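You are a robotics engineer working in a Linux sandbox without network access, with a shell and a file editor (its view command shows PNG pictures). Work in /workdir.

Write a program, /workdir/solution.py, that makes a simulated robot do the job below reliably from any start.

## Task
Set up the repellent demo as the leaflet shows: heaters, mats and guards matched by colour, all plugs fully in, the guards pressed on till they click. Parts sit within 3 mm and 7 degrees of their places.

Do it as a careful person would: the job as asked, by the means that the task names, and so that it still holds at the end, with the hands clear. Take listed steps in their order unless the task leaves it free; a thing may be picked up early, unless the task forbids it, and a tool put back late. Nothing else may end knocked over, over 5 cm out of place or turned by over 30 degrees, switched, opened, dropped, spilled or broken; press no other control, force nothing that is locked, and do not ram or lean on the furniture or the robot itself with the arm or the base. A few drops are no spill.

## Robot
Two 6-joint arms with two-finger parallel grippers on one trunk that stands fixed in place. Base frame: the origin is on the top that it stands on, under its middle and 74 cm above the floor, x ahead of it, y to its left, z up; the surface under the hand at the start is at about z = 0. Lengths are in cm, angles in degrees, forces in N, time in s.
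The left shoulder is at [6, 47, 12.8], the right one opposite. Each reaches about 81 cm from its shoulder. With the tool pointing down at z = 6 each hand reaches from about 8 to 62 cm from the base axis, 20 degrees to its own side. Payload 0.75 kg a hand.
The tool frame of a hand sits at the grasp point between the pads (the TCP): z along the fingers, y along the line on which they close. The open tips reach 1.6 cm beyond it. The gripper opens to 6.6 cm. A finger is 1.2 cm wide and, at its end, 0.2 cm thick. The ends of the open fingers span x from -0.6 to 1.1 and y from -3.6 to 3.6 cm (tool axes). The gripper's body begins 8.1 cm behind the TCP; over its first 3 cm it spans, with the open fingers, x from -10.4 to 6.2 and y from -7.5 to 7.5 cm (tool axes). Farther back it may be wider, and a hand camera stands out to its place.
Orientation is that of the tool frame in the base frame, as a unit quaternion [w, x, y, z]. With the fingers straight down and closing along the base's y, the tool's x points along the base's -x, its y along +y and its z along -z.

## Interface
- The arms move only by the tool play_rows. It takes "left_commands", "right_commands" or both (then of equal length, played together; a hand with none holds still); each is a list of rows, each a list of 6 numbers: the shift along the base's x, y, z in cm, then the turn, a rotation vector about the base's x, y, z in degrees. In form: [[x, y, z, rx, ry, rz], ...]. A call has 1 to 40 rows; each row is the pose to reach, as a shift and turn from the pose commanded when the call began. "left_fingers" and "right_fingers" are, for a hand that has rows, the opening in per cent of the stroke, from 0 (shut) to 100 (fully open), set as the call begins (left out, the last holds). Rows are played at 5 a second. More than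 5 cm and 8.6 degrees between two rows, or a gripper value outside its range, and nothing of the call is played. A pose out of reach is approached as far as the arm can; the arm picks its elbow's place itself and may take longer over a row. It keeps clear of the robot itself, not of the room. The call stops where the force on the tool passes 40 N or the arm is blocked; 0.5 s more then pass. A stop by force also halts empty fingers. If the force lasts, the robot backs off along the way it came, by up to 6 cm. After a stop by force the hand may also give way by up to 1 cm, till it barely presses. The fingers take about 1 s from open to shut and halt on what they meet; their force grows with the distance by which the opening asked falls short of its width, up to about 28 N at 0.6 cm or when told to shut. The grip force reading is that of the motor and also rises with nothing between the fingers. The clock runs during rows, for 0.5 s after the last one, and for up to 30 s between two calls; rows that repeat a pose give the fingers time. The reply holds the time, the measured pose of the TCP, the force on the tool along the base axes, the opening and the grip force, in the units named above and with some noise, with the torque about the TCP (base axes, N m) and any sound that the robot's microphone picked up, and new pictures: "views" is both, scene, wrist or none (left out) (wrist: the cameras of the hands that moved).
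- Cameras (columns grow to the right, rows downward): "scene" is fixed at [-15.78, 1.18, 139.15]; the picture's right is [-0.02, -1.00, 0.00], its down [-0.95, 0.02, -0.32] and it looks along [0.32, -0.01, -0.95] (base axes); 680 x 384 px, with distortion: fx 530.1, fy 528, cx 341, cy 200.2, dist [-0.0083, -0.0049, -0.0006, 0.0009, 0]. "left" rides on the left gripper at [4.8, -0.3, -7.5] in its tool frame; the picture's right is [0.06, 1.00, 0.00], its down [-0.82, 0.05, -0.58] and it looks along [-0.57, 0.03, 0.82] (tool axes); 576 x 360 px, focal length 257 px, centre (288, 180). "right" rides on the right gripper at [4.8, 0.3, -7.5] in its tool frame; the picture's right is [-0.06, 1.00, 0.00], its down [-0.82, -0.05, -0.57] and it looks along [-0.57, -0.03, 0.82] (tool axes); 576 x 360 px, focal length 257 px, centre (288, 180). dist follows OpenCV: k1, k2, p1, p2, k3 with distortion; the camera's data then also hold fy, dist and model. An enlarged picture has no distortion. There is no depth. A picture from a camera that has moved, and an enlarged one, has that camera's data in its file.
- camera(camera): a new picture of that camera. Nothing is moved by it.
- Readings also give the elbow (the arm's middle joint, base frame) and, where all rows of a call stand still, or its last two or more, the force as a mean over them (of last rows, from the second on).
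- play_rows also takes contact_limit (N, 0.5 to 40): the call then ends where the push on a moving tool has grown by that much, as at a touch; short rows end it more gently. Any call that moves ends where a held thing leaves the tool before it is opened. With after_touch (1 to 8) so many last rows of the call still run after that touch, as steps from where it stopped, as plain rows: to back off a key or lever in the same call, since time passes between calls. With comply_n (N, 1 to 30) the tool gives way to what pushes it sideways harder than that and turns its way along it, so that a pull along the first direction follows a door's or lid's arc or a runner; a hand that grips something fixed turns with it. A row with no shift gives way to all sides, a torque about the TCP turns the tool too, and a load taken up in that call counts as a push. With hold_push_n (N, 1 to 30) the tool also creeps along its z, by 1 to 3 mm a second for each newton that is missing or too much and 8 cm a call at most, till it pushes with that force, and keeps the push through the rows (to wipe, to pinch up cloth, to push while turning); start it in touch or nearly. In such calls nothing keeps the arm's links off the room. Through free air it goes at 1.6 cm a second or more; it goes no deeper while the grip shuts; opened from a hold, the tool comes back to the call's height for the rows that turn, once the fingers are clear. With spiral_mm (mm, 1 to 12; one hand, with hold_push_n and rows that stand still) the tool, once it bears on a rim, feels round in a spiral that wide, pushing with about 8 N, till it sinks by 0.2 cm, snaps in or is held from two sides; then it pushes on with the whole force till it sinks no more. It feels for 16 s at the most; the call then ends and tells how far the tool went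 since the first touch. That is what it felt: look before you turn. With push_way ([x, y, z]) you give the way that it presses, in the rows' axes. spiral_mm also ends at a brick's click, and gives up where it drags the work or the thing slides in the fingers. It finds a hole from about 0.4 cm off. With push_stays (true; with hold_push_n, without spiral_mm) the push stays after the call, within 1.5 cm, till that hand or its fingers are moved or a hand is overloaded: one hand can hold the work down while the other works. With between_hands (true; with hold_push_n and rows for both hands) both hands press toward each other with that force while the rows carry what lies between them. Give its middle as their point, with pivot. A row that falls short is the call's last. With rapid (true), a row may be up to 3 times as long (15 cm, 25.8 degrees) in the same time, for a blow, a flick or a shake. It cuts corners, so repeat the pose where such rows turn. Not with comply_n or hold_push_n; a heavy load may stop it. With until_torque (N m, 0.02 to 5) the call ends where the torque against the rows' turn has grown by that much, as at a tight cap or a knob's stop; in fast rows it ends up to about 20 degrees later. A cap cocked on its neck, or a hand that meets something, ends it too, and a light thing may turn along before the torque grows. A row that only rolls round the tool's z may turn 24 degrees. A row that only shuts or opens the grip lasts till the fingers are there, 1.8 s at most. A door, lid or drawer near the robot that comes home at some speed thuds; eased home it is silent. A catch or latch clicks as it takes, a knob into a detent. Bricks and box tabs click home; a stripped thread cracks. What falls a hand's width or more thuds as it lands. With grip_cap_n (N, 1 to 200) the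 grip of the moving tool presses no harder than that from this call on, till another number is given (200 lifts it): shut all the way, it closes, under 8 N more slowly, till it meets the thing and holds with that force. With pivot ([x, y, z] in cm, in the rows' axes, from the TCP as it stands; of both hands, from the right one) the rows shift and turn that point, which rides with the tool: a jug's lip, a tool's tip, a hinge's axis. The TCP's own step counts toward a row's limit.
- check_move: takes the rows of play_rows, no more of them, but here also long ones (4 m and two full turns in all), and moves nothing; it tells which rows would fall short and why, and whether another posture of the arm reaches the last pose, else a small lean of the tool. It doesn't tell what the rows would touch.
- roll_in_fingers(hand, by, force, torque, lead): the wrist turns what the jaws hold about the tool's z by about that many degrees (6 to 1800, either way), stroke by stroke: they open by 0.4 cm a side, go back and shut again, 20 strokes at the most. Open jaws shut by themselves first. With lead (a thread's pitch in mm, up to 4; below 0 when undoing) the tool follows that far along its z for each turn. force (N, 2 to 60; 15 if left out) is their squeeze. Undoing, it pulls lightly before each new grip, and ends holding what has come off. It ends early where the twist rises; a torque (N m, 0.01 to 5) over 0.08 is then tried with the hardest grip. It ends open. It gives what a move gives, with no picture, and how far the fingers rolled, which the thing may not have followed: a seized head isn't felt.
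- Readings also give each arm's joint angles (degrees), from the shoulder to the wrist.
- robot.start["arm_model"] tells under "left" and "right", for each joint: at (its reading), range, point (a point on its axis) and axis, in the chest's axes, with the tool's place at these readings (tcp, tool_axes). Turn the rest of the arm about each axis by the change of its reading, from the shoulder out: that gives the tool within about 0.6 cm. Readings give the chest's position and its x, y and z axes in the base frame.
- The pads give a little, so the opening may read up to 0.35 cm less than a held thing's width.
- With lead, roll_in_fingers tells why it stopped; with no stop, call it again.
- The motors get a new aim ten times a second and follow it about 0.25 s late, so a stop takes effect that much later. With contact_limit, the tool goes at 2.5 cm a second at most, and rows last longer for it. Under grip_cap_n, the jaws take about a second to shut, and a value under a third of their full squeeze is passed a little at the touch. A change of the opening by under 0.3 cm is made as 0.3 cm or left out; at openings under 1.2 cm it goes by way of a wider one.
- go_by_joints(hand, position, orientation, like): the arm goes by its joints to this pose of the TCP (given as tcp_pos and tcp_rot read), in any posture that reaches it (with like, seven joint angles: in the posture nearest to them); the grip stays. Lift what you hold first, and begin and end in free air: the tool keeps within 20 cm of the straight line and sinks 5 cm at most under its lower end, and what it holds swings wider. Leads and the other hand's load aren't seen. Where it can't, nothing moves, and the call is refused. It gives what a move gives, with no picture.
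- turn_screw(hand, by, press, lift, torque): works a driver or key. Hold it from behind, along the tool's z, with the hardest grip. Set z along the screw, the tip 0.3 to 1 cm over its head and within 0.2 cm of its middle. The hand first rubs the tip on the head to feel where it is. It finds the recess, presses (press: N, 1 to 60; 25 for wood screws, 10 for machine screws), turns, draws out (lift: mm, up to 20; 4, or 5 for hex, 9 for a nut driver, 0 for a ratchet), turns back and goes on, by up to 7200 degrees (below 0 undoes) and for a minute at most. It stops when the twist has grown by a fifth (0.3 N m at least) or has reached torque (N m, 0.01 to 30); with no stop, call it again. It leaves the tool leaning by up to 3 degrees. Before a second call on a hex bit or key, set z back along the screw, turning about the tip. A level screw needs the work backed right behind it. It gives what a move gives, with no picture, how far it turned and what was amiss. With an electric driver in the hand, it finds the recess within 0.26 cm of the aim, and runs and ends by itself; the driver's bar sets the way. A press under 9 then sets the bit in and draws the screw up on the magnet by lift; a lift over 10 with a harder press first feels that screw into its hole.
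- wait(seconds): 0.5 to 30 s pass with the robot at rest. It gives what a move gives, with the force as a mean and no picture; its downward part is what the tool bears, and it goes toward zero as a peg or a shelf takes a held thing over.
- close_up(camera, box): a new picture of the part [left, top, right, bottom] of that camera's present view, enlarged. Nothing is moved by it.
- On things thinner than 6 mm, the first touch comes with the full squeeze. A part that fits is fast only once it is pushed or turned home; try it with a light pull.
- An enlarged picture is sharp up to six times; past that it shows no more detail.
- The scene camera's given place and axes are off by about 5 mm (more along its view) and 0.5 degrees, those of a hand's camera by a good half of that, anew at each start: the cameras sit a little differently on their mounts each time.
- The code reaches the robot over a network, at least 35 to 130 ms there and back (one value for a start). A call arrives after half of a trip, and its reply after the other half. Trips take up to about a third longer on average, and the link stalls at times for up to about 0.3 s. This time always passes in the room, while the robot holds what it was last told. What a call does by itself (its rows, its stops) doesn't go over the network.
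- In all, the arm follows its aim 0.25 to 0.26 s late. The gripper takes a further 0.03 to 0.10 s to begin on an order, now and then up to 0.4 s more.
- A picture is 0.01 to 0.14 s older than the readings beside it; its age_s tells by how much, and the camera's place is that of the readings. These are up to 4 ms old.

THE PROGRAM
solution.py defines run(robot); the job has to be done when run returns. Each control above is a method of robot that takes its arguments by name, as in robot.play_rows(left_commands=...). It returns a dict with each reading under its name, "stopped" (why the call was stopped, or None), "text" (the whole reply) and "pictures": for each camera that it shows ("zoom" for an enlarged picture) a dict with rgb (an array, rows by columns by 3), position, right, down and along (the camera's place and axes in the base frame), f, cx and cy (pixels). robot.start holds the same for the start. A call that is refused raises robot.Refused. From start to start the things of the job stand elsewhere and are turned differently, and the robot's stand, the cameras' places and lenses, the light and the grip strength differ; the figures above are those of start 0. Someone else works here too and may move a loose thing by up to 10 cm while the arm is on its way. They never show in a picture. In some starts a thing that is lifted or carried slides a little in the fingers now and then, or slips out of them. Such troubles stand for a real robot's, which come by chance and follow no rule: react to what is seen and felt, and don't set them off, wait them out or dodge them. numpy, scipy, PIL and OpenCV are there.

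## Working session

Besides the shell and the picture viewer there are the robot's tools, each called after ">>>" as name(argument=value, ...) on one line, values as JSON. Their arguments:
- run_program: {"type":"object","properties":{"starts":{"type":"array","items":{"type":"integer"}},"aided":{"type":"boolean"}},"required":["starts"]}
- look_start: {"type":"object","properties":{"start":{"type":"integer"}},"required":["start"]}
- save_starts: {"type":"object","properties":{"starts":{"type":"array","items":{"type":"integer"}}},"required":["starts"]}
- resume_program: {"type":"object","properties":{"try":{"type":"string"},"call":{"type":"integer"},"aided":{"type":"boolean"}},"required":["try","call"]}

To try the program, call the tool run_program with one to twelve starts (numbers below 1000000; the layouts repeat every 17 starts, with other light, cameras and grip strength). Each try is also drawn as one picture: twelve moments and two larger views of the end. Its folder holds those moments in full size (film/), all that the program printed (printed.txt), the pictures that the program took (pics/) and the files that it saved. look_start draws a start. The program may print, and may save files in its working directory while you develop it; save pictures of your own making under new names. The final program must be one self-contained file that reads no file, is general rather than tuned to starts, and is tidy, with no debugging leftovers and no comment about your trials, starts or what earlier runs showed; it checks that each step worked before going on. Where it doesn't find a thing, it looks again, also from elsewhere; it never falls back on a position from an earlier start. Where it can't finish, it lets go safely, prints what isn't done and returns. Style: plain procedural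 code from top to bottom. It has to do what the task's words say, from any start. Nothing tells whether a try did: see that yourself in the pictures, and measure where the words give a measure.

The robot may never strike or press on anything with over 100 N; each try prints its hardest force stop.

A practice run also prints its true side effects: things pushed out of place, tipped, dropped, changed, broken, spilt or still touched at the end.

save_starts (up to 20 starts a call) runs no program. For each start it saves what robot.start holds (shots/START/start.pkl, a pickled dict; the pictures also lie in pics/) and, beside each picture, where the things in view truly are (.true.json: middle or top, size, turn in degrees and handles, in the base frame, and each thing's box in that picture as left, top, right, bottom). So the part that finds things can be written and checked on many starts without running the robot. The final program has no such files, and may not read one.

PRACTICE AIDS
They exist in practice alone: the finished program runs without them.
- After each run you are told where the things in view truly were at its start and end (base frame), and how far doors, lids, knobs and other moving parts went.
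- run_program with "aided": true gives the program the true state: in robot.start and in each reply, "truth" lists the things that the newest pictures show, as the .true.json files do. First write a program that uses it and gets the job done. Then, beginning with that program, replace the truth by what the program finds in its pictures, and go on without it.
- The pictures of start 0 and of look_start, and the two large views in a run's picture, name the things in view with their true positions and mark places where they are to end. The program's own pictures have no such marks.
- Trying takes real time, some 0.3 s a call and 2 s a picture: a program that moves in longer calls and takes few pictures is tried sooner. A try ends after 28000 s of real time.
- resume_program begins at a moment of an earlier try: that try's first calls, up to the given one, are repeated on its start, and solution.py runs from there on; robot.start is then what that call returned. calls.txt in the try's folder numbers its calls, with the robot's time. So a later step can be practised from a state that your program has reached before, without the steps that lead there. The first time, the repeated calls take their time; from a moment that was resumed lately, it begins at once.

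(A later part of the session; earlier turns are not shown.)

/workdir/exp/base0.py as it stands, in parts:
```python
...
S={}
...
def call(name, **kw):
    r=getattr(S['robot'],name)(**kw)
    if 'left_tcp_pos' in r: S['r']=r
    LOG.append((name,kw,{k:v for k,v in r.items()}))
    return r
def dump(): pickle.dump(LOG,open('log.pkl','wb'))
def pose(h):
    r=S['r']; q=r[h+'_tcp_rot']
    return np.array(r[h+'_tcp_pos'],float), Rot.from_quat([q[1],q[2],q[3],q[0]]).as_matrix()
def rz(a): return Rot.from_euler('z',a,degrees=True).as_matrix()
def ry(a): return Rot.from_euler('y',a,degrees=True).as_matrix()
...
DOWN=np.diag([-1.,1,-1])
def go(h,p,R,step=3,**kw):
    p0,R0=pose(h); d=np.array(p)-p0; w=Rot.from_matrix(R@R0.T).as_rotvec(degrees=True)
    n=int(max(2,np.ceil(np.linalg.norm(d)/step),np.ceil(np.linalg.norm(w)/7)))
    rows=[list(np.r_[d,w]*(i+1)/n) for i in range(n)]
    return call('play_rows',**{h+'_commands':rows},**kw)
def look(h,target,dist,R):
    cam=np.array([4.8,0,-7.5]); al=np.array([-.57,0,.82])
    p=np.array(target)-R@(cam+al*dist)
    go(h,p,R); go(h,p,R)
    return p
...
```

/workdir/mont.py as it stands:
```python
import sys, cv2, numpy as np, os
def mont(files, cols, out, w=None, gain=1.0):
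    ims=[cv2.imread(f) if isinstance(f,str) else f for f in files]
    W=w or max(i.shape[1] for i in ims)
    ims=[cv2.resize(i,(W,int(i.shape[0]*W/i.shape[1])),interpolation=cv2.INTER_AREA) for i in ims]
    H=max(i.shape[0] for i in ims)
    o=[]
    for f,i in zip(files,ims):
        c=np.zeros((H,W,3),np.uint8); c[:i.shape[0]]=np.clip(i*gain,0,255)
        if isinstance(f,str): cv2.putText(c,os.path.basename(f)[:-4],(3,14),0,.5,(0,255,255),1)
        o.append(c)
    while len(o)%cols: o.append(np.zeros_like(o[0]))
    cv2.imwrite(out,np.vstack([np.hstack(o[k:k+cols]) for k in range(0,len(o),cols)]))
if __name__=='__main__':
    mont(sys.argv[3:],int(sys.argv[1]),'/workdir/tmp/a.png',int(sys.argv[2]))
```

View /workdir/tmp/a.png

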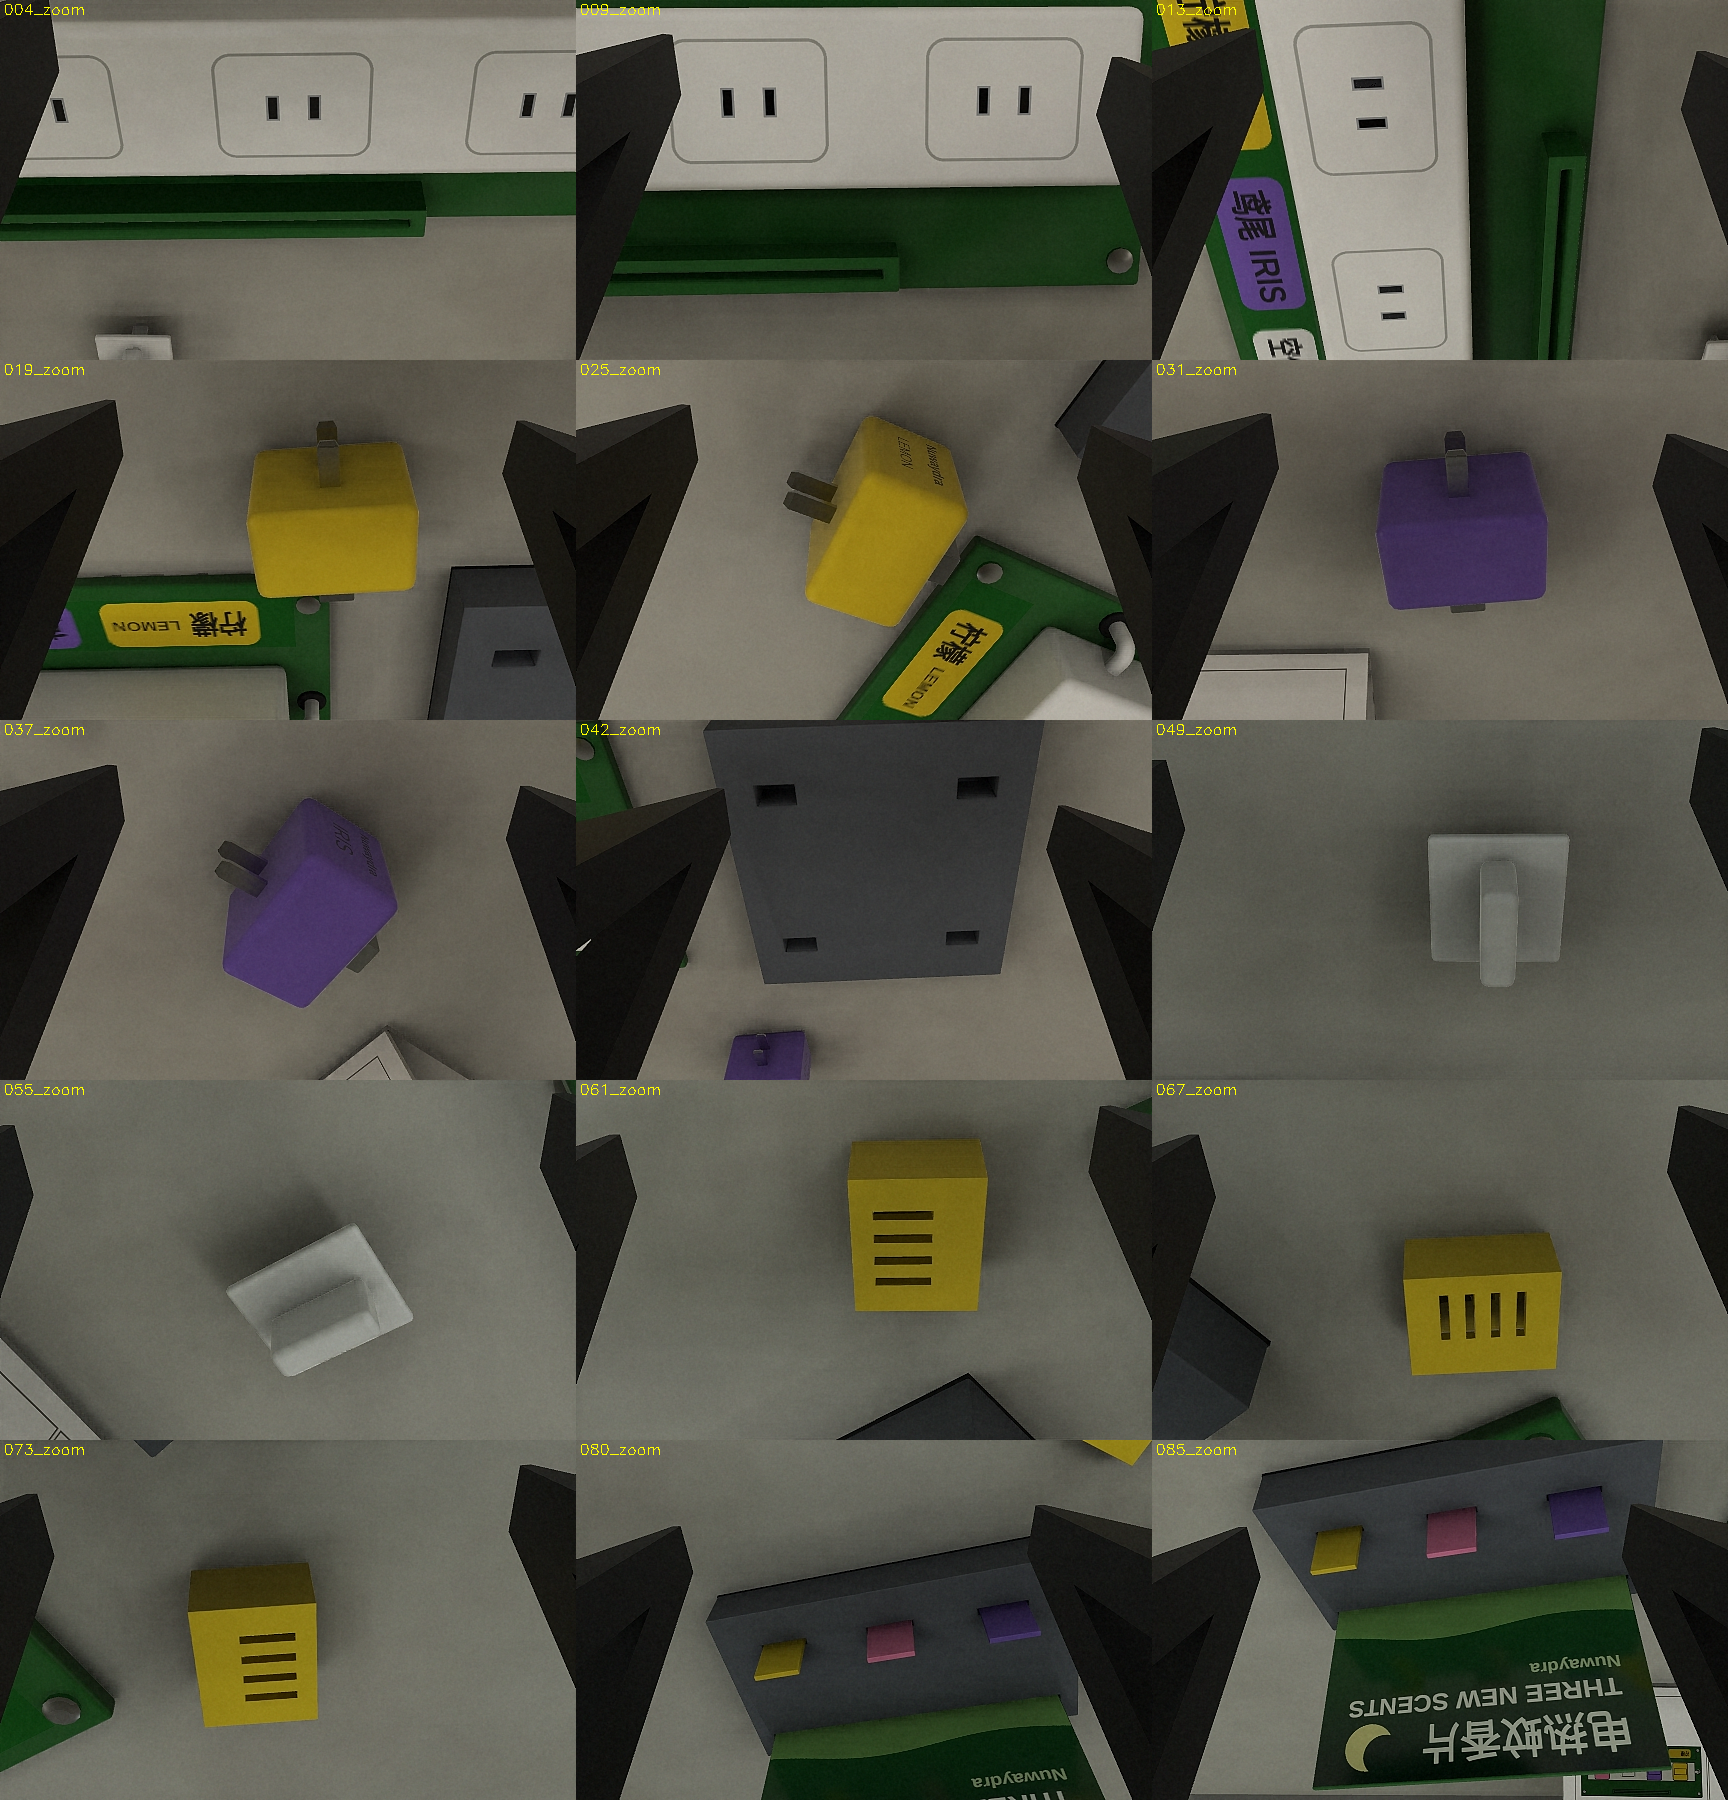

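```bash
cd /workdir; cat > exp/e2.py <<'E'
def run(robot):
    S['robot']=robot; S['r']=robot.start
    np.set_printoptions(precision=2,suppress=True,linewidth=200)
    try:
        go('left',[25,40,25],DOWN); go('right',[25,-40,25],DOWN)
        for b in ([272,160,386,224],[330,160,444,224],[200,195,314,259]):
            call('close_up',camera='scene',box=b)
        # gripper pictures: left sideways, right camera looks
        go('left',[30,8,22],DOWN)
        R=rz(90)@ry(-55)@DOWN
        go('right',[30,-30,25],R)
        look('right',[31,8,28],30,R); call('camera',camera='right')
        go('left',[30,8,22],rz(-90)@DOWN); call('camera',camera='right')
        go('left',[30,8,22],rz(-90)@DOWN,left_fingers=0); call('wait',seconds=1); call('camera',camera='right')
        call('camera',camera='left'); call('close_up',camera='left',box=[144,60,432,240])
        go('left',[30,8,22],DOWN,left_fingers=50); call('camera',camera='right');call('camera',camera='left'); call('close_up',camera='left',box=[144,60,432,240])
        go('left',[30,8,22],DOWN,left_fingers=100); call('wait',seconds=1); call('close_up',camera='left',box=[144,60,432,240])
        go('right',[25,-40,25],DOWN)
        # small moves
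        go('left',[33,10,12],DOWN)
        for ax in range(3):
            for st in [.1]*8+[-.1]*12+[.3,.3,-.3,-.3,-.3,.3]:
                p0,R0=pose('left'); d=[0]*6; d[ax]=st
                r=call('play_rows',left_commands=[d]); p,R1=pose('left')
                print(ax,st,p-p0,Rot.from_matrix(R1@R0.T).as_rotvec(degrees=True),r['left_ft_force'])
        for i in range(3):
            r=call('wait',seconds=1); print(pose('left')[0])
    finally:
        dump()
E
cat exp/base0.py exp/e2.py > solution.py
```

```text
(no output)
```

>>> run_program(starts=[0])

```text
start 0: the program ran to its end; ended at 101 s after 107 calls; force stops 0; side effects: none; picture: runs/004_start0/film.png
truly, at the start (base frame, cm): lemon repellent mat middle [35.2, -37.6, 3.3], turned -80.0 degrees; iris repellent mat middle [33.3, -26.8, 3.3], turned -80.0 degrees; rose repellent mat middle [34.2, -32.2, 3.3], turned -80.0 degrees; scent card middle [40.5, -31.1, 6.7], turned -80.0 degrees; lemon heater middle [19.9, 18.0, 2.2], turned -177.0 degrees; lemon guard middle [24.7, -22.5, 0.9], turned -27.0 degrees; iris heater middle [48.1, 21.8, 2.2], turned -177.0 degrees; iris guard middle [6.6, -28.7, 0.9], turned 64.0 degrees; rose heater middle [21.5, 35.7, 2.2], turned 20.0 degrees; rose guard middle [7.5, -18.0, 0.9], turned -10.0 degrees; socket cover middle [46.9, -3.3, 1.8], turned -2.0 degrees; plug holder middle [32.0, 30.0, 1.2], turned -90.0 degrees; mat holder middle [37.0, -31.7, 1.3], turned -80.0 degrees; leaflet middle [64.9, -3.6, 13.3], turned -92.0 degrees
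truly, at the end (base frame, cm): lemon repellent mat middle [35.2, -37.6, 3.3], turned -80.0 degrees; iris repellent mat middle [33.3, -26.8, 3.3], turned -80.0 degrees; rose repellent mat middle [34.2, -32.2, 3.3], turned -80.0 degrees; scent card middle [40.5, -31.1, 6.7], turned -80.0 degrees; lemon heater middle [19.9, 18.0, 2.2], turned -177.0 degrees; lemon guard middle [24.7, -22.5, 0.9], turned -27.0 degrees; iris heater middle [48.1, 21.8, 2.2], turned -177.0 degrees; iris guard middle [6.6, -28.7, 0.9], turned 64.0 degrees; rose heater middle [21.5, 35.7, 2.2], turned 20.0 degrees; rose guard middle [7.5, -18.0, 0.9], turned -10.0 degrees; socket cover middle [46.9, -3.3, 1.8], turned -2.0 degrees; plug holder middle [32.0, 30.0, 1.2], turned -90.0 degrees; mat holder middle [37.0, -31.7, 1.3], turned -80.0 degrees; leaflet middle [64.9, -3.6, 13.3], turned -92.0 degrees
11  0.09] [-0.11 -0.11  0.  ] [-2.1, 3.0, -3.8]
1 -0.1 [ 0.07 -0.06  0.12] [-0.23 -0.12  0.  ] [-1.9, 4.7, -3.9]
1 -0.1 [-0.04 -0.09  0.09] [ 0.   -0.11 -0.  ] [-3.0, 4.3, -3.5]
1 -0.1 [-0.02 -0.08  0.08] [0. 0. 0.] [-2.7, 5.1, -3.8]
1 -0.1 [-0.04 -0.11  0.11] [-0.11 -0.11  0.  ] [-3.0, 4.2, -3.6]
1 -0.1 [ 0.04 -0.12  0.16] [-0.23 -0.12  0.  ] [-3.1, 3.8, -1.9]
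1 -0.1 [ 0.02 -0.12  0.12] [-0.23 -0.12 -0.11] [-4.8, 6.4, -3.0]
1 -0.1 [ 0.02 -0.14  0.17] [-0.23 -0.11  0.12] [-4.4, 8.9, -3.0]
1 0.3 [ 0.   -0.01  0.01] [0. 0. 0.] [1.9, -3.7, 2.7]
1 0.3 [-0.04  0.19 -0.23] [ 0.34  0.23 -0.  ] [3.4, -5.6, 1.6]
1 -0.3 [-0.02  0.04 -0.04] [0. 0. 0.] [0.0, 0.7, -0.3]
1 -0.3 [ 0.11 -0.23  0.31] [-0.34 -0.23  0.12] [-4.7, 6.8, -2.5]
1 -0.3 [-0.06 -0.24  0.23] [-0.11 -0.23  0.  ] [-6.0, 8.8, -2.4]
1 0.3 [ 0.01 -0.01  0.  ] [0. 0. 0.] [-0.6, 0.4, 1.6]
2 0.1 [-0.01  0.   -0.01] [0. 0. 0.] [-0.3, 1.1, 0.9]
2 0.1 [-0.02  0.03  0.  ] [ 0.11  0.12 -0.  ] [-2.3, 3.3, -2.0]
2 0.1 [0. 0. 0.] [0. 0. 0.] [-2.1, 3.2, -0.6]
2 0.1 [0.   0.03 0.  ] [ 0.11  0.12 -0.  ] [-1.8, 2.1, -0.7]
2 0.1 [-0.05  0.05  0.01] [ 0.11  0.12 -0.  ] [-3.1, 4.3, -2.1]
2 0.1 [-0.04  0.05  0.03] [ 0.11  0.12 -0.  ] [-3.5, 5.2, -2.2]
2 0.1 [-0.03  0.03  0.07] [ 0.11  0.   -0.11] [-4.6, 5.9, -3.6]
2 0.1 [0.   0.   0.02] [0. 0. 0.] [-3.5, 5.3, -3.1]
2 -0.1 [ 0.01 -0.01  0.03] [0. 0. 0.] [-3.3, 3.7, -1.8]
2 -0.1 [ 0.04 -0.02  0.02] [0. 0. 0.] [-2.0, 3.1, -1.0]
2 -0.1 [ 0.02 -0.03  0.  ] [-0.11 -0.    0.11] [0.3, -0.3, -0.3]
2 -0.1 [ 0.02 -0.04  0.01] [-0.11 -0.12  0.  ] [-0.2, -0.8, 1.4]
2 -0.1 [ 0.03 -0.04 -0.01] [-0.11 -0.    0.  ] [0.0, 1.1, 1.2]
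2 -0.1 [ 0.03 -0.06 -0.01] [-0.11 -0.23 -0.11] [0.7, -1.0, 1.1]
2 -0.1 [ 0.03 -0.05 -0.02] [-0.11 -0.11  0.  ] [1.3, -2.3, 1.7]
2 -0.1 [ 0.03 -0.03 -0.05] [-0.23 -0.   -0.  ] [2.5, -2.9, 2.7]
2 -0.1 [-0.02  0.04 -0.12] [ 0.11 -0.   -0.23] [1.5, -3.8, 4.0]
2 -0.1 [ 0.02 -0.03 -0.02] [-0.11 -0.11  0.  ] [2.6, -2.3, 4.0]
2 -0.1 [-0.05  0.06 -0.16] [ 0.11  0.11 -0.  ] [2.6, -2.8, 2.8]
2 -0.1 [ 0.   -0.01 -0.02] [0. 0. 0.] [0.9, -0.7, 2.1]
2 0.3 [-0.02  0.03 -0.01] [0.11 0.   0.  ] [-2.2, 3.3, -1.0]
2 0.3 [-0.11  0.13  0.01] [ 0.23  0.34 -0.  ] [-2.9, 5.4, -2.1]
2 -0.3 [ 0.04 -0.04  0.  ] [-0.11 -0.11  0.  ] [-0.2, 0.1, 0.5]
2 -0.3 [ 0.1  -0.14 -0.01] [-0.34 -0.34  0.  ] [2.4, -1.7, 2.7]
2 -0.3 [ 0.05 -0.05 -0.14] [-0.11 -0.   -0.  ] [0.8, -1.6, 3.5]
2 0.3 [-0.06  0.06 -0.06] [0.11 0.   0.  ] [-1.1, 0.9, 0.6]
[32.49  9.82 12.08]
[32.48  9.83 12.07]
[32.48  9.84 12.05]
```

```bash
cd /workdir; head -42 runs/004_start0/printed.txt; ls runs/004_start0/pics/*.png | xargs -n1 basename | tr '\n' ' '; python3 mont.py 3 576 $(ls runs/004_start0/pics/*.png | tail -n +7)
```

```text
0 0.1 [ 0.04  0.06 -0.09] [0. 0. 0.] [1.6, -3.4, 0.6]
0 0.1 [ 0.07  0.06 -0.01] [0. 0. 0.] [1.4, -1.4, 0.7]
0 0.1 [0.08 0.05 0.03] [0. 0. 0.] [-1.1, 1.0, -0.7]
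0 0.1 [0.05 0.03 0.01] [-0.11 -0.11  0.  ] [-0.9, 2.0, -0.7]
0 0.1 [0.1  0.05 0.  ] [0. 0. 0.] [-4.2, 4.5, -1.8]
0 0.1 [0.05 0.02 0.02] [0. 0. 0.] [-5.4, 5.9, -2.7]
0 0.1 [0.08 0.02 0.04] [-0.11 -0.    0.  ] [-6.5, 6.6, -1.7]
0 0.1 [ 0.09 -0.1   0.2 ] [-0.11 -0.11  0.  ] [-6.5, 7.3, -2.6]
0 -0.1 [0.04 0.02 0.02] [-0.11 -0.11  0.  ] [-4.1, 3.9, -1.3]
0 -0.1 [0. 0. 0.] [0. 0. 0.] [-1.8, 2.2, -0.4]
0 -0.1 [ 0.   -0.01  0.  ] [0. 0. 0.] [0.8, 0.1, -0.1]
0 -0.1 [-0.04 -0.02 -0.01] [0. 0. 0.] [2.1, -1.4, 0.7]
0 -0.1 [-0.09 -0.08 -0.02] [-0.    0.11 -0.  ] [3.8, -2.7, 3.8]
0 -0.1 [-0.1   0.08 -0.17] [ 0.23  0.12 -0.  ] [3.9, -4.3, 2.0]
0 -0.1 [-0.02  0.01 -0.02] [0. 0. 0.] [4.5, -3.6, 1.5]
0 -0.1 [-0.13 -0.06 -0.02] [0. 0. 0.] [5.5, -4.6, 1.3]
0 -0.1 [-0.06  0.04 -0.16] [ 0.23  0.12 -0.  ] [4.8, -5.7, 1.7]
0 -0.1 [-0.14  0.04 -0.08] [ 0.11  0.11 -0.  ] [4.9, -6.2, 3.2]
0 -0.1 [-0.14 -0.06 -0.03] [ 0.11  0.11 -0.  ] [4.3, -6.7, 1.9]
0 -0.1 [-0.08  0.06 -0.15] [ 0.11  0.   -0.  ] [5.3, -6.4, 2.6]
0 0.3 [0. 0. 0.] [0. 0. 0.] [-0.6, 1.7, -1.9]
0 0.3 [0.16 0.   0.14] [-0.11 -0.11  0.  ] [-3.4, 4.2, -3.0]
0 -0.3 [0.01 0.   0.02] [-0.11 -0.    0.  ] [0.9, -1.4, -0.2]
0 -0.3 [-0.13 -0.06 -0.03] [ 0.11  0.   -0.  ] [4.8, -5.8, 1.9]
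0 -0.3 [-0.34  0.04 -0.33] [ 0.23  0.23 -0.  ] [5.3, -7.1, 0.4]
0 0.3 [-0.01  0.01  0.  ] [0. 0. 0.] [0.1, -0.7, -3.4]
1 0.1 [0.01 0.   0.02] [0. 0. 0.] [3.1, -4.0, -0.1]
1 0.1 [0.03 0.02 0.01] [0. 0. 0.] [5.1, -6.9, 0.6]
1 0.1 [ 0.01  0.11 -0.06] [0. 0. 0.] [6.6, -7.6, 0.4]
1 0.1 [ 0.06  0.09 -0.06] [ 0.11  0.12 -0.11] [5.2, -8.0, 0.6]
1 0.1 [-0.05  0.11 -0.19] [ 0.23  0.12 -0.  ] [5.5, -9.0, 0.8]
1 0.1 [0.01 0.03 0.  ] [0. 0. 0.] [5.7, -8.4, -0.7]
1 0.1 [ 0.05  0.12 -0.01] [0. 0. 0.] [6.2, -9.7, 1.2]
1 0.1 [0.   0.11 0.06] [0. 0. 0.] [6.0, -9.0, 1.1]
1 -0.1 [-0.02  0.04  0.03] [0. 0. 0.] [4.8, -6.8, -1.2]
1 -0.1 [-0.01  0.01  0.01] [0. 0. 0.] [1.5, -3.1, -1.6]
1 -0.1 [0.02 0.   0.01] [-0.11 -0.    0.12] [0.7, -0.8, -1.2]
1 -0.1 [ 0.   -0.02  0.03] [0. 0. 0.] [-1.2, 3.0, -3.7]
1 -0.1 [-0.03 -0.11  0.09] [-0.11 -0.11  0.  ] [-2.1, 3.0, -3.8]
1 -0.1 [ 0.07 -0.06  0.12] [-0.23 -0.12  0.  ] [-1.9, 4.7, -3.9]
1 -0.1 [-0.04 -0.09  0.09] [ 0.   -0.11 -0.  ] [-3.0, 4.3, -3.5]
1 -0.1 [-0.02 -0.08  0.08] [0. 0. 0.] [-2.7, 5.1, -3.8]
000_left.png 000_right.png 000_scene.png 004_zoom.png 005_zoom.png 006_zoom.png 012_right.png 015_right.png 018_right.png 019_left.png 020_zoom.png 023_right.png 024_left.png 025_zoom.png 028_zoom.png 
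```

View /workdir/tmp/a.png

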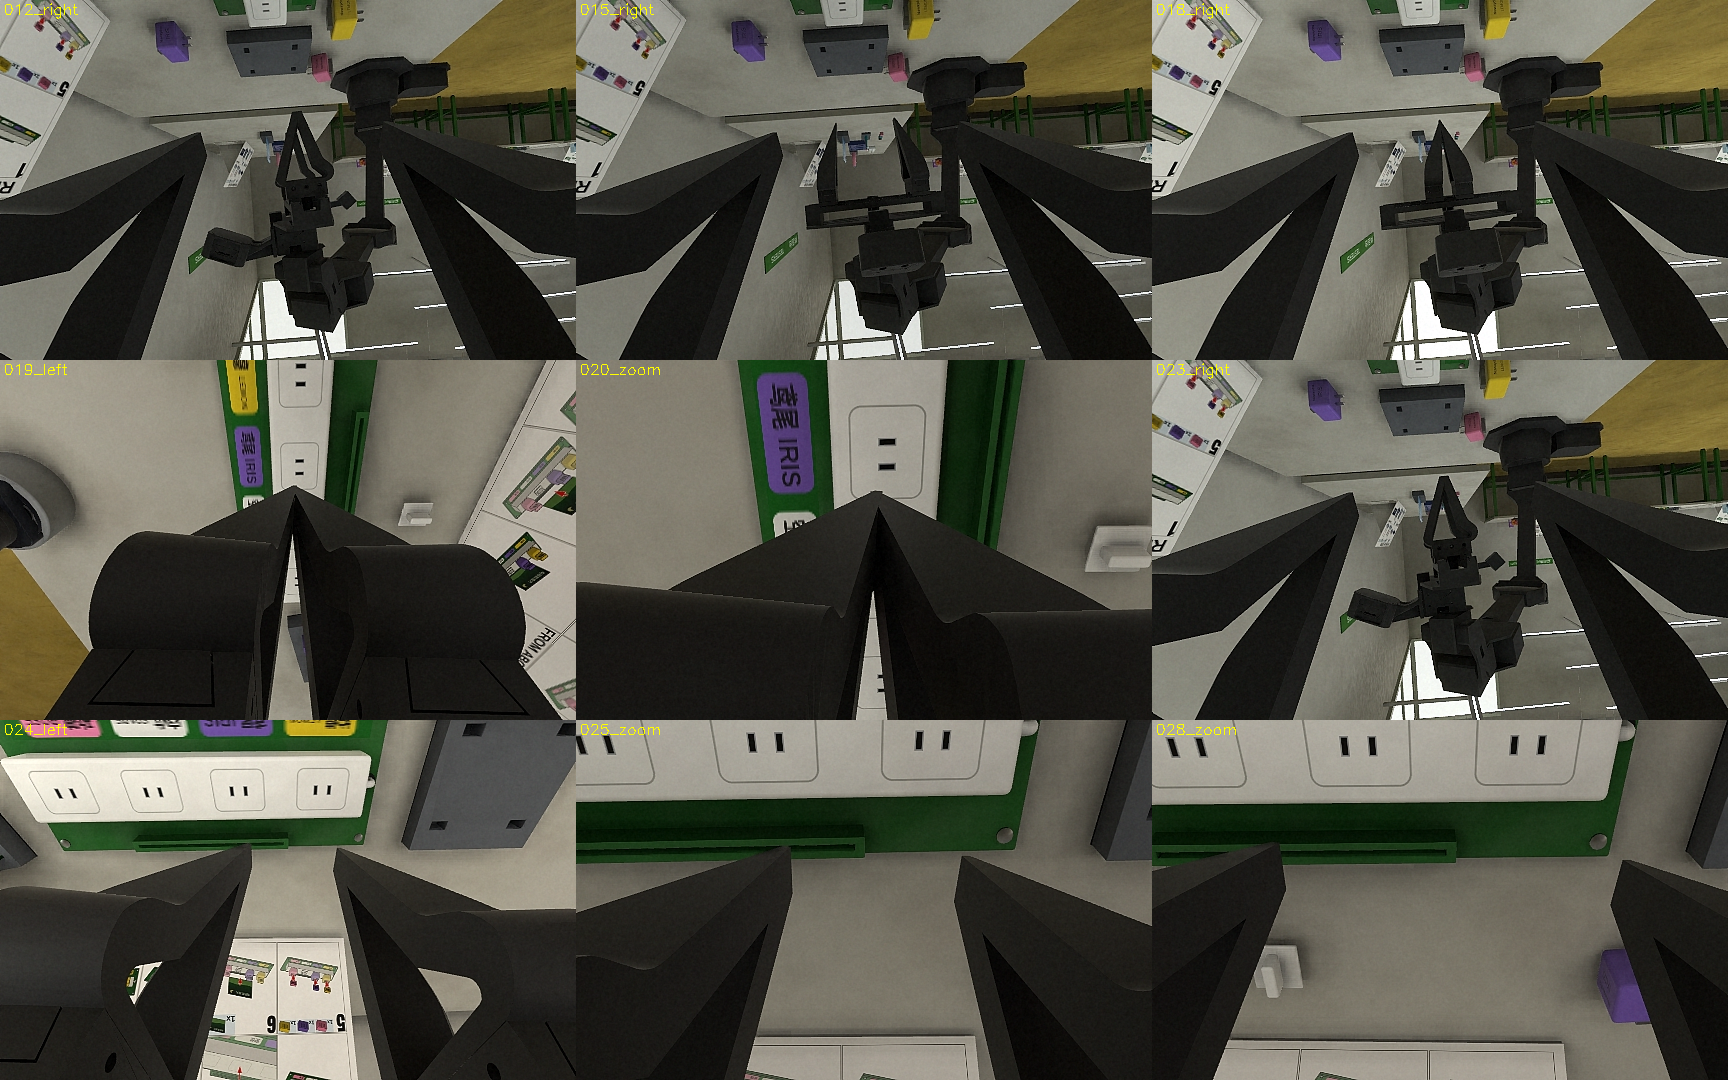

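```bash
cd /workdir
cat > geo.py <<'E'
import json, cv2, numpy as np
def loadpic(path):
    c=json.load(open(path+'.json')); c={k:(np.array(v,float) if isinstance(v,list) else v) for k,v in c.items()}
    c['rgb']=cv2.imread(path+'.png')[...,::-1].copy(); return c
def ortho(c,z,x0,x1,y0,y1,s):
    X,Y=np.meshgrid(np.arange(x1,x0,-1/s),np.arange(y1,y0,-1/s),indexing='ij')
    d=np.stack([X,Y,np.full_like(X,z)],-1)-c['position']; zz=d@c['along']
    u=c['cx']+c['f']*(d@c['right'])/zz-.5; v=c['cy']+c['f']*(d@c['down'])/zz-.5
    return cv2.remap(c['rgb'][...,::-1],u.astype('f4'),v.astype('f4'),cv2.INTER_CUBIC)
E
python3 - <<'E'
import cv2
r='runs/004_start0/pics/'
import numpy as np
a=np.vstack([cv2.resize(cv2.imread(r+f'00{i}_zoom.png'),None,fx=2,fy=2,interpolation=cv2.INTER_CUBIC) for i in (4,5)])
cv2.imwrite('tmp/a.png',np.clip(a*1.4,0,255).astype('u1'))
print(open(r+'004_zoom.json').read(),open(r+'005_zoom.json').read())
E
```

```text
{"position": [-15.78, 1.18, 139.15], "right": [-0.0219, -0.9998, 0.0], "down": [-0.9482, 0.0208, -0.317], "along": [0.317, -0.0069, -0.9484], "f": 3160.9, "cx": 411.6, "cy": 241.4, "age_s": 0.12} {"position": [-15.78, 1.18, 139.15], "right": [-0.0219, -0.9998, 0.0], "down": [-0.9482, 0.0208, -0.317], "along": [0.317, -0.0069, -0.9484], "f": 3163.2, "cx": 65.4, "cy": 241.4, "age_s": 0.14}
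```

View /workdir/tmp/a.png

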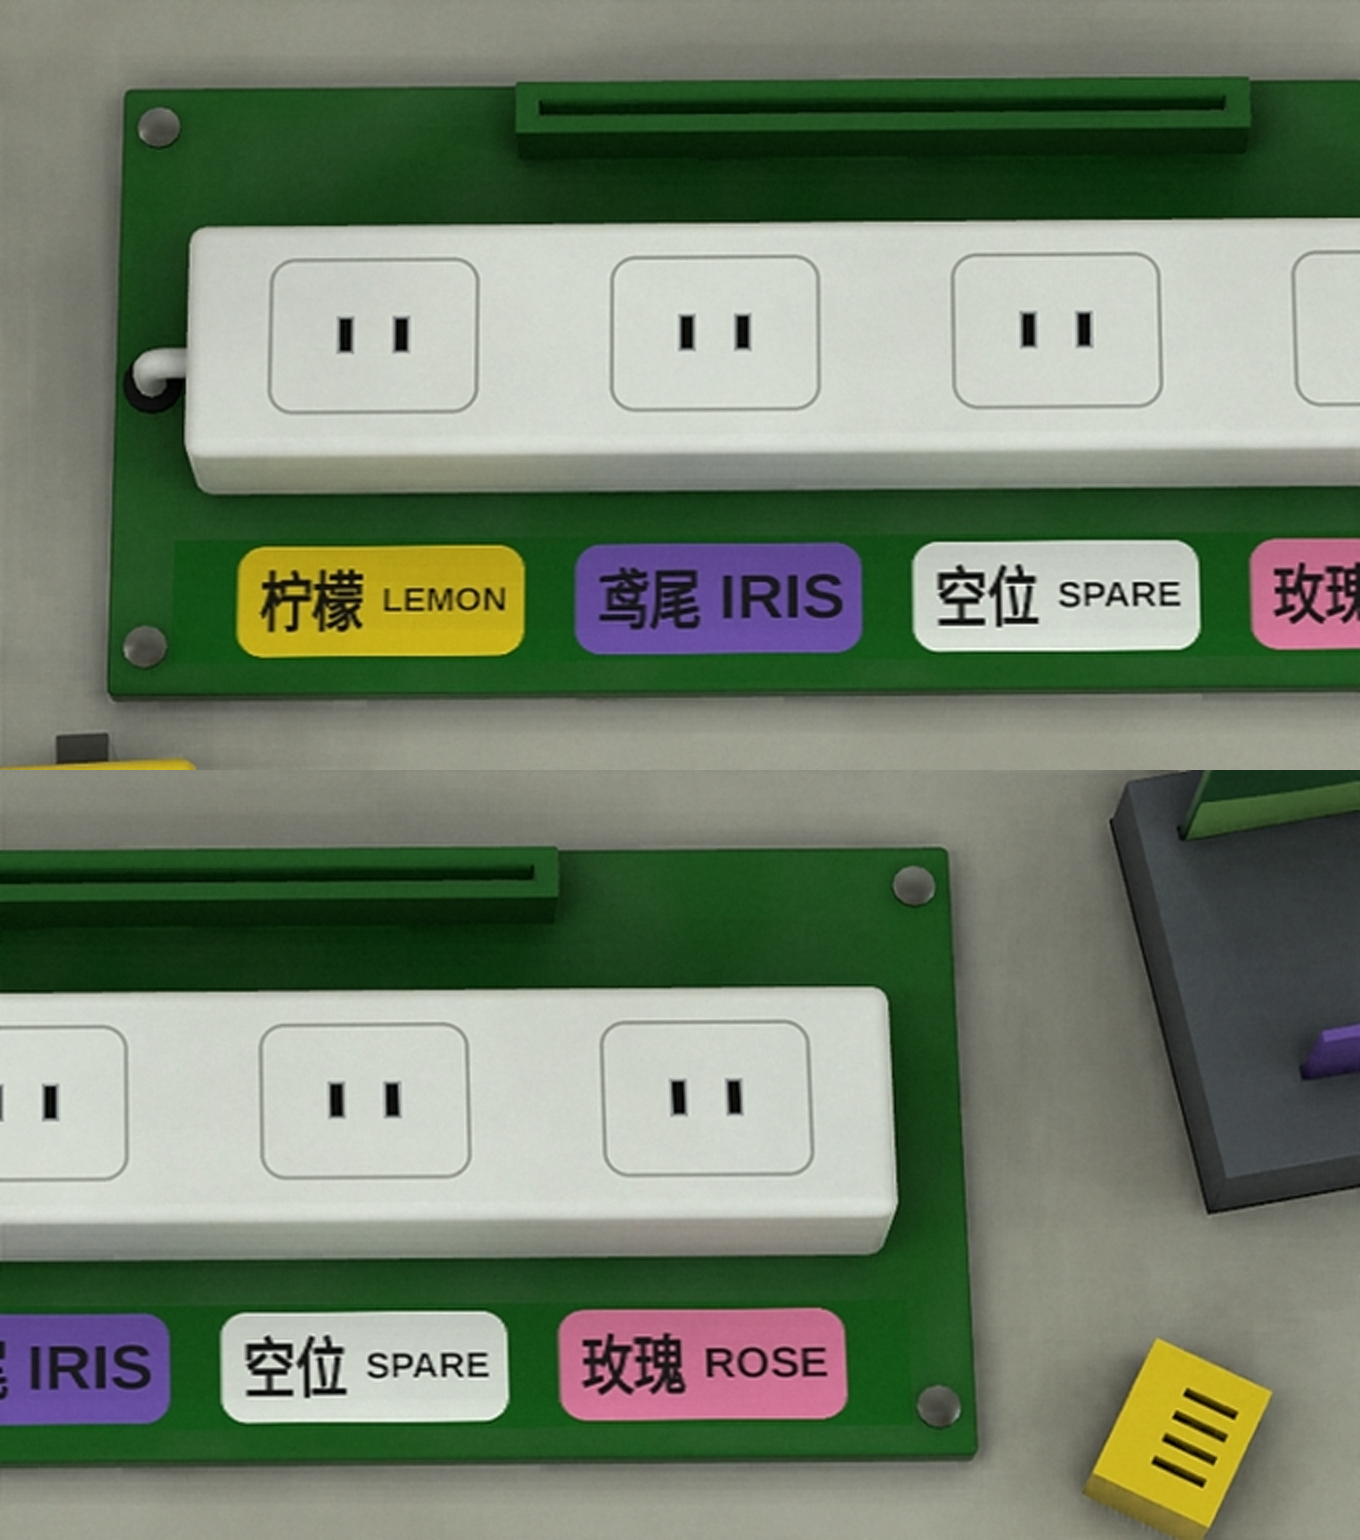

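```bash
cd /workdir; python3 - <<'E'
from geo import *
np.set_printoptions(precision=2,suppress=True)
r='runs/004_start0/pics/'
A=loadpic(r+'004_zoom'); B=loadpic(r+'005_zoom')
def bp(u,v,z):
    c=A
    if v>=770: c=B; v-=770
    d=c['along']+c['right']*((u+.5)/2-c['cx'])/c['f']+c['down']*((v+.5)/2-c['cy'])/c['f']
    p=c['position']+d*(z-c['position'][2])/d[2]
    return np.array([-p[1],p[0],p[2]])
P=dict(b_bl=(125,90,.8),b_fl=(107,694,.8),b_br=(948,848,.8),b_fr=(978,1452,.8),
 s1=(345.5,335,4),s2=(401,334,4),s3=(687,332,4),s4=(743,331.5,4),s5=(1028,329,4),s6=(1084,328.5,4),s7=(678,1097,4),s8=(734,1096.5,4),
 sl_t=(345.5,317,4),sl_b=(345.5,353,4),sl_l=(337,335,4),sl_r=(354,335,4),
 o_l=(270,335,4),o_r=(478,335,4),o_t=(375,258,4),o_b=(375,412,4),
 st_l=(188,335,3.9),st_r=(893,1097,3.9),st_t=(375,226,3.9),st_b=(375,455,3.9),st_bb=(375,493,.8),
 l1l=(237,600,.8),l1r=(525,600,.8),l1t=(380,546,.8),l1b=(380,657,.8),l2l=(575,598,.8),l2r=(862,598,.8),l3l=(912,596,.8),l3r=(1200,596,.8),l4l=(559,1366,.8),l4r=(847,1365,.8),
 c_bl=(516,83,2.6),c_fl=(516,133,2.6),c_br=(1250,77,2.6),c_fr=(1251,127,2.6),c_foot=(519,158,.8),cs_bl=(539,101,2.6),cs_fl=(539,115,2.6),cs_br=(1226,96,2.6),
 scr1=(158,128,.8),scr2=(144,647,.8),scr3=(914,886,.8),scr4=(938,1406,.8))
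W={k:bp(*v) for k,v in P.items()}
o=(W['b_bl']+W['b_fl']+W['b_br']+W['b_fr'])/4; ex=W['b_br']+W['b_fr']-W['b_bl']-W['b_fl']; ex/=np.linalg.norm(ex); ey=np.cross([0,0,1],ex)
print(o,ex)
for k,v in W.items(): print(k,np.array([(v-o)@ex,(v-o)@ey]))
E
```

```text
[ 1.34 32.9   0.8 ] [ 1.   -0.01  0.  ]
b_bl [-17.84   7.42]
b_fl [-17.85  -7.42]
b_br [17.87  7.42]
b_fr [17.82 -7.42]
s1 [-12.3    0.09]
s2 [-11.04   0.1 ]
s3 [-4.54  0.1 ]
s4 [-3.27  0.1 ]
s5 [3.21 0.1 ]
s6 [4.48 0.11]
s7 [10.98  0.09]
s8 [12.25  0.09]
sl_t [-12.31   0.52]
sl_b [-12.29  -0.35]
sl_l [-12.49   0.09]
sl_r [-12.11   0.08]
o_l [-14.02   0.1 ]
o_r [-9.29  0.06]
o_t [-11.66   1.95]
o_b [-11.6   -1.77]
st_l [-15.89   0.15]
st_r [15.88  0.08]
st_t [-11.68   2.77]
st_b [-11.6   -2.76]
st_bb [-11.81  -2.64]
l1l [-14.93  -5.2 ]
l1r [-8.33 -5.25]
l1t [-11.67  -3.92]
l1b [-11.64  -6.59]
l2l [-7.18 -5.21]
l2r [-0.6  -5.27]
l3l [ 0.55 -5.23]
l3r [ 7.15 -5.28]
l4l [ 8.32 -5.29]
l4r [14.93 -5.32]
c_bl [-8.54  6.79]
c_fl [-8.53  5.54]
c_br [8.54 6.8 ]
c_fr [8.53 5.55]
c_foot [-8.54  5.63]
cs_bl [-8.    6.34]
cs_fl [-8.    5.99]
cs_br [7.97 6.33]
scr1 [-17.04   6.45]
scr2 [-17.04  -6.31]
scr3 [17.02  6.47]
scr4 [16.96 -6.32]
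```

```bash
cd /workdir; python3 - <<'E'
import pickle, numpy as np, cv2, json
np.set_printoptions(precision=2,suppress=True,linewidth=200)
for i in range(17):
    s=pickle.load(open(f'shots/{i}/start.pkl','rb'))
    for cam in ('scene','left'):
        c=s['pictures'][cam]; im=c['rgb'].astype(float)
        px=im.reshape(-1,3); mx=px.max(1); sat=(mx-px.min(1))/(mx+1)
        g=px[(sat<.25)&(mx>70)]; w=np.median(g,0)
        n=px/w; hsv=cv2.cvtColor((n/3).astype('f4')[None],cv2.COLOR_RGB2HSV)[0]
        out=''
        for name,(h0,h1) in dict(Y=(40,60),G=(100,150),I=(245,280),R=(315,350)).items():
            m=(hsv[:,0]>h0)&(hsv[:,0]<h1)&(hsv[:,1]>.35)&(hsv[:,2]>(.35 if name=='Y' else .1))
            out+=f' {name}{np.median(n[m],0) if m.sum()>20 else None}'
        if cam=='left' or i%4==0: print(i,cam[0],c['f'],'d' if 'dist' in c else '',w,out, 'p98',np.percentile(n[:,1],98).round(2),'p10',np.percentile(n[:,1],10).round(2))
E
```

```text
0 s 530.1 d [105. 106.  96.]  Y[1.31 1.18 0.3 ] G[0.19 0.43 0.2 ] I[0.59 0.47 0.93] R[1.24 0.69 0.96] p98 1.37 p10 0.26
0 l 257.3  [134. 129. 114.]  Y[1.13 0.99 0.41] G[0.2  0.45 0.21] I[0.55 0.43 0.84] R[0.8  0.45 0.58] p98 1.57 p10 0.16
1 l 257.3  [145. 143. 128.]  Y[1.24 1.12 0.27] G[0.21 0.46 0.23] I[0.63 0.51 0.98] R[1.35 0.78 1.09] p98 1.47 p10 0.18
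2 l 257.3  [109. 106.  92.]  Y[1.11 1.02 0.66] G[0.19 0.43 0.2 ] I[0.35 0.27 0.54] R[1.14 0.64 0.88] p98 1.44 p10 0.15
3 l 257.3  [130. 125. 106.]  Y[1.09 0.98 0.33] G[0.21 0.44 0.22] I[0.63 0.52 0.97] R[0.76 0.42 0.55] p98 1.42 p10 0.17
4 s 405.9 d [110. 107.  94.]  Y[1.33 1.2  0.29] G[0.21 0.42 0.2 ] I[0.55 0.43 0.86] R[1.26 0.75 1.01] p98 1.34 p10 0.29
4 l 257.3  [118. 110.  92.]  Y[1.11 0.96 0.28] G[0.23 0.51 0.24] I[0.54 0.43 0.85] R[0.76 0.41 0.53] p98 1.43 p10 0.17
5 l 257.3  [136. 127. 108.]  Y[1.11 1.02 0.69] G[0.21 0.44 0.21] I[0.62 0.48 0.99] R[1.07 0.62 0.82] p98 1.43 p10 0.17
6 l 257.3  [130. 123. 105.]  YNone G[0.19 0.42 0.2 ] I[0.65 0.5  1.07] R[0.73 0.41 0.52] p98 1.39 p10 0.17
7 l 257.3  [138. 159. 157.]  Y[1.17 1.03 0.52] G[0.2  0.43 0.22] I[0.51 0.42 0.81] R[0.76 0.43 0.56] p98 1.42 p10 0.18
8 s 447.3 d [105. 106. 102.]  Y[1.28 1.13 0.29] G[0.18 0.42 0.21] I[0.54 0.43 0.85] R[1.19 0.7  0.95] p98 1.36 p10 0.26
8 l 257.3  [118. 120. 117.]  Y[1.21 1.08 0.26] G[0.2  0.46 0.22] I[0.37 0.3  0.57] R[0.83 0.45 0.59] p98 1.5 p10 0.18
9 l 257.3  [134. 129. 112.]  Y[1.1  1.03 0.67] G[0.2  0.44 0.21] I[0.46 0.37 0.71] R[0.78 0.45 0.59] p98 1.42 p10 0.18
10 l 257.3  [128. 126. 111.]  Y[1.32 1.18 0.26] G[0.21 0.48 0.23] I[0.66 0.52 1.08] R[1.27 0.74 1.03] p98 1.48 p10 0.17
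11 l 257.3  [135. 131. 111.]  Y[1.43 1.27 0.27] G[0.19 0.43 0.21] I[0.65 0.51 1.07] R[1.19 0.7  0.94] p98 1.51 p10 0.16
12 s 530.1 d [126. 127. 114.]  Y[1.14 1.04 0.3 ] G[0.19 0.39 0.2 ] I[0.59 0.47 0.95] R[1.06 0.61 0.84] p98 1.33 p10 0.3
12 l 257.3  [149. 147. 129.]  Y[1.2  1.07 0.31] G[0.2  0.43 0.21] I[0.49 0.39 0.78] R[0.89 0.52 0.67] p98 1.5 p10 0.18
13 l 257.3  [134. 128. 110.]  Y[1.23 1.12 0.32] G[0.21 0.45 0.22] I[0.52 0.41 0.83] R[0.72 0.41 0.52] p98 1.48 p10 0.19
14 l 257.3  [129. 130. 115.]  Y[1.19 1.07 0.24] G[0.22 0.5  0.23] I[0.5  0.4  0.78] R[0.81 0.48 0.62] p98 1.58 p10 0.16
15 l 257.3  [143. 144. 133.]  Y[1.15 1.02 0.29] G[0.2  0.44 0.22] I[0.46 0.37 0.7 ] R[0.79 0.44 0.56] p98 1.41 p10 0.19
16 s 530.1 d [124. 119. 106.]  Y[1.08 0.92 0.48] G[0.26 0.45 0.25] I[0.52 0.41 0.83] R[0.96 0.55 0.73] p98 1.38 p10 0.32
16 l 257.3  [128. 124. 113.]  Y[1.31 1.17 0.27] G[0.23 0.48 0.24] I[0.7  0.55 1.16] R[1.2  0.72 0.96] p98 1.42 p10 0.18
```

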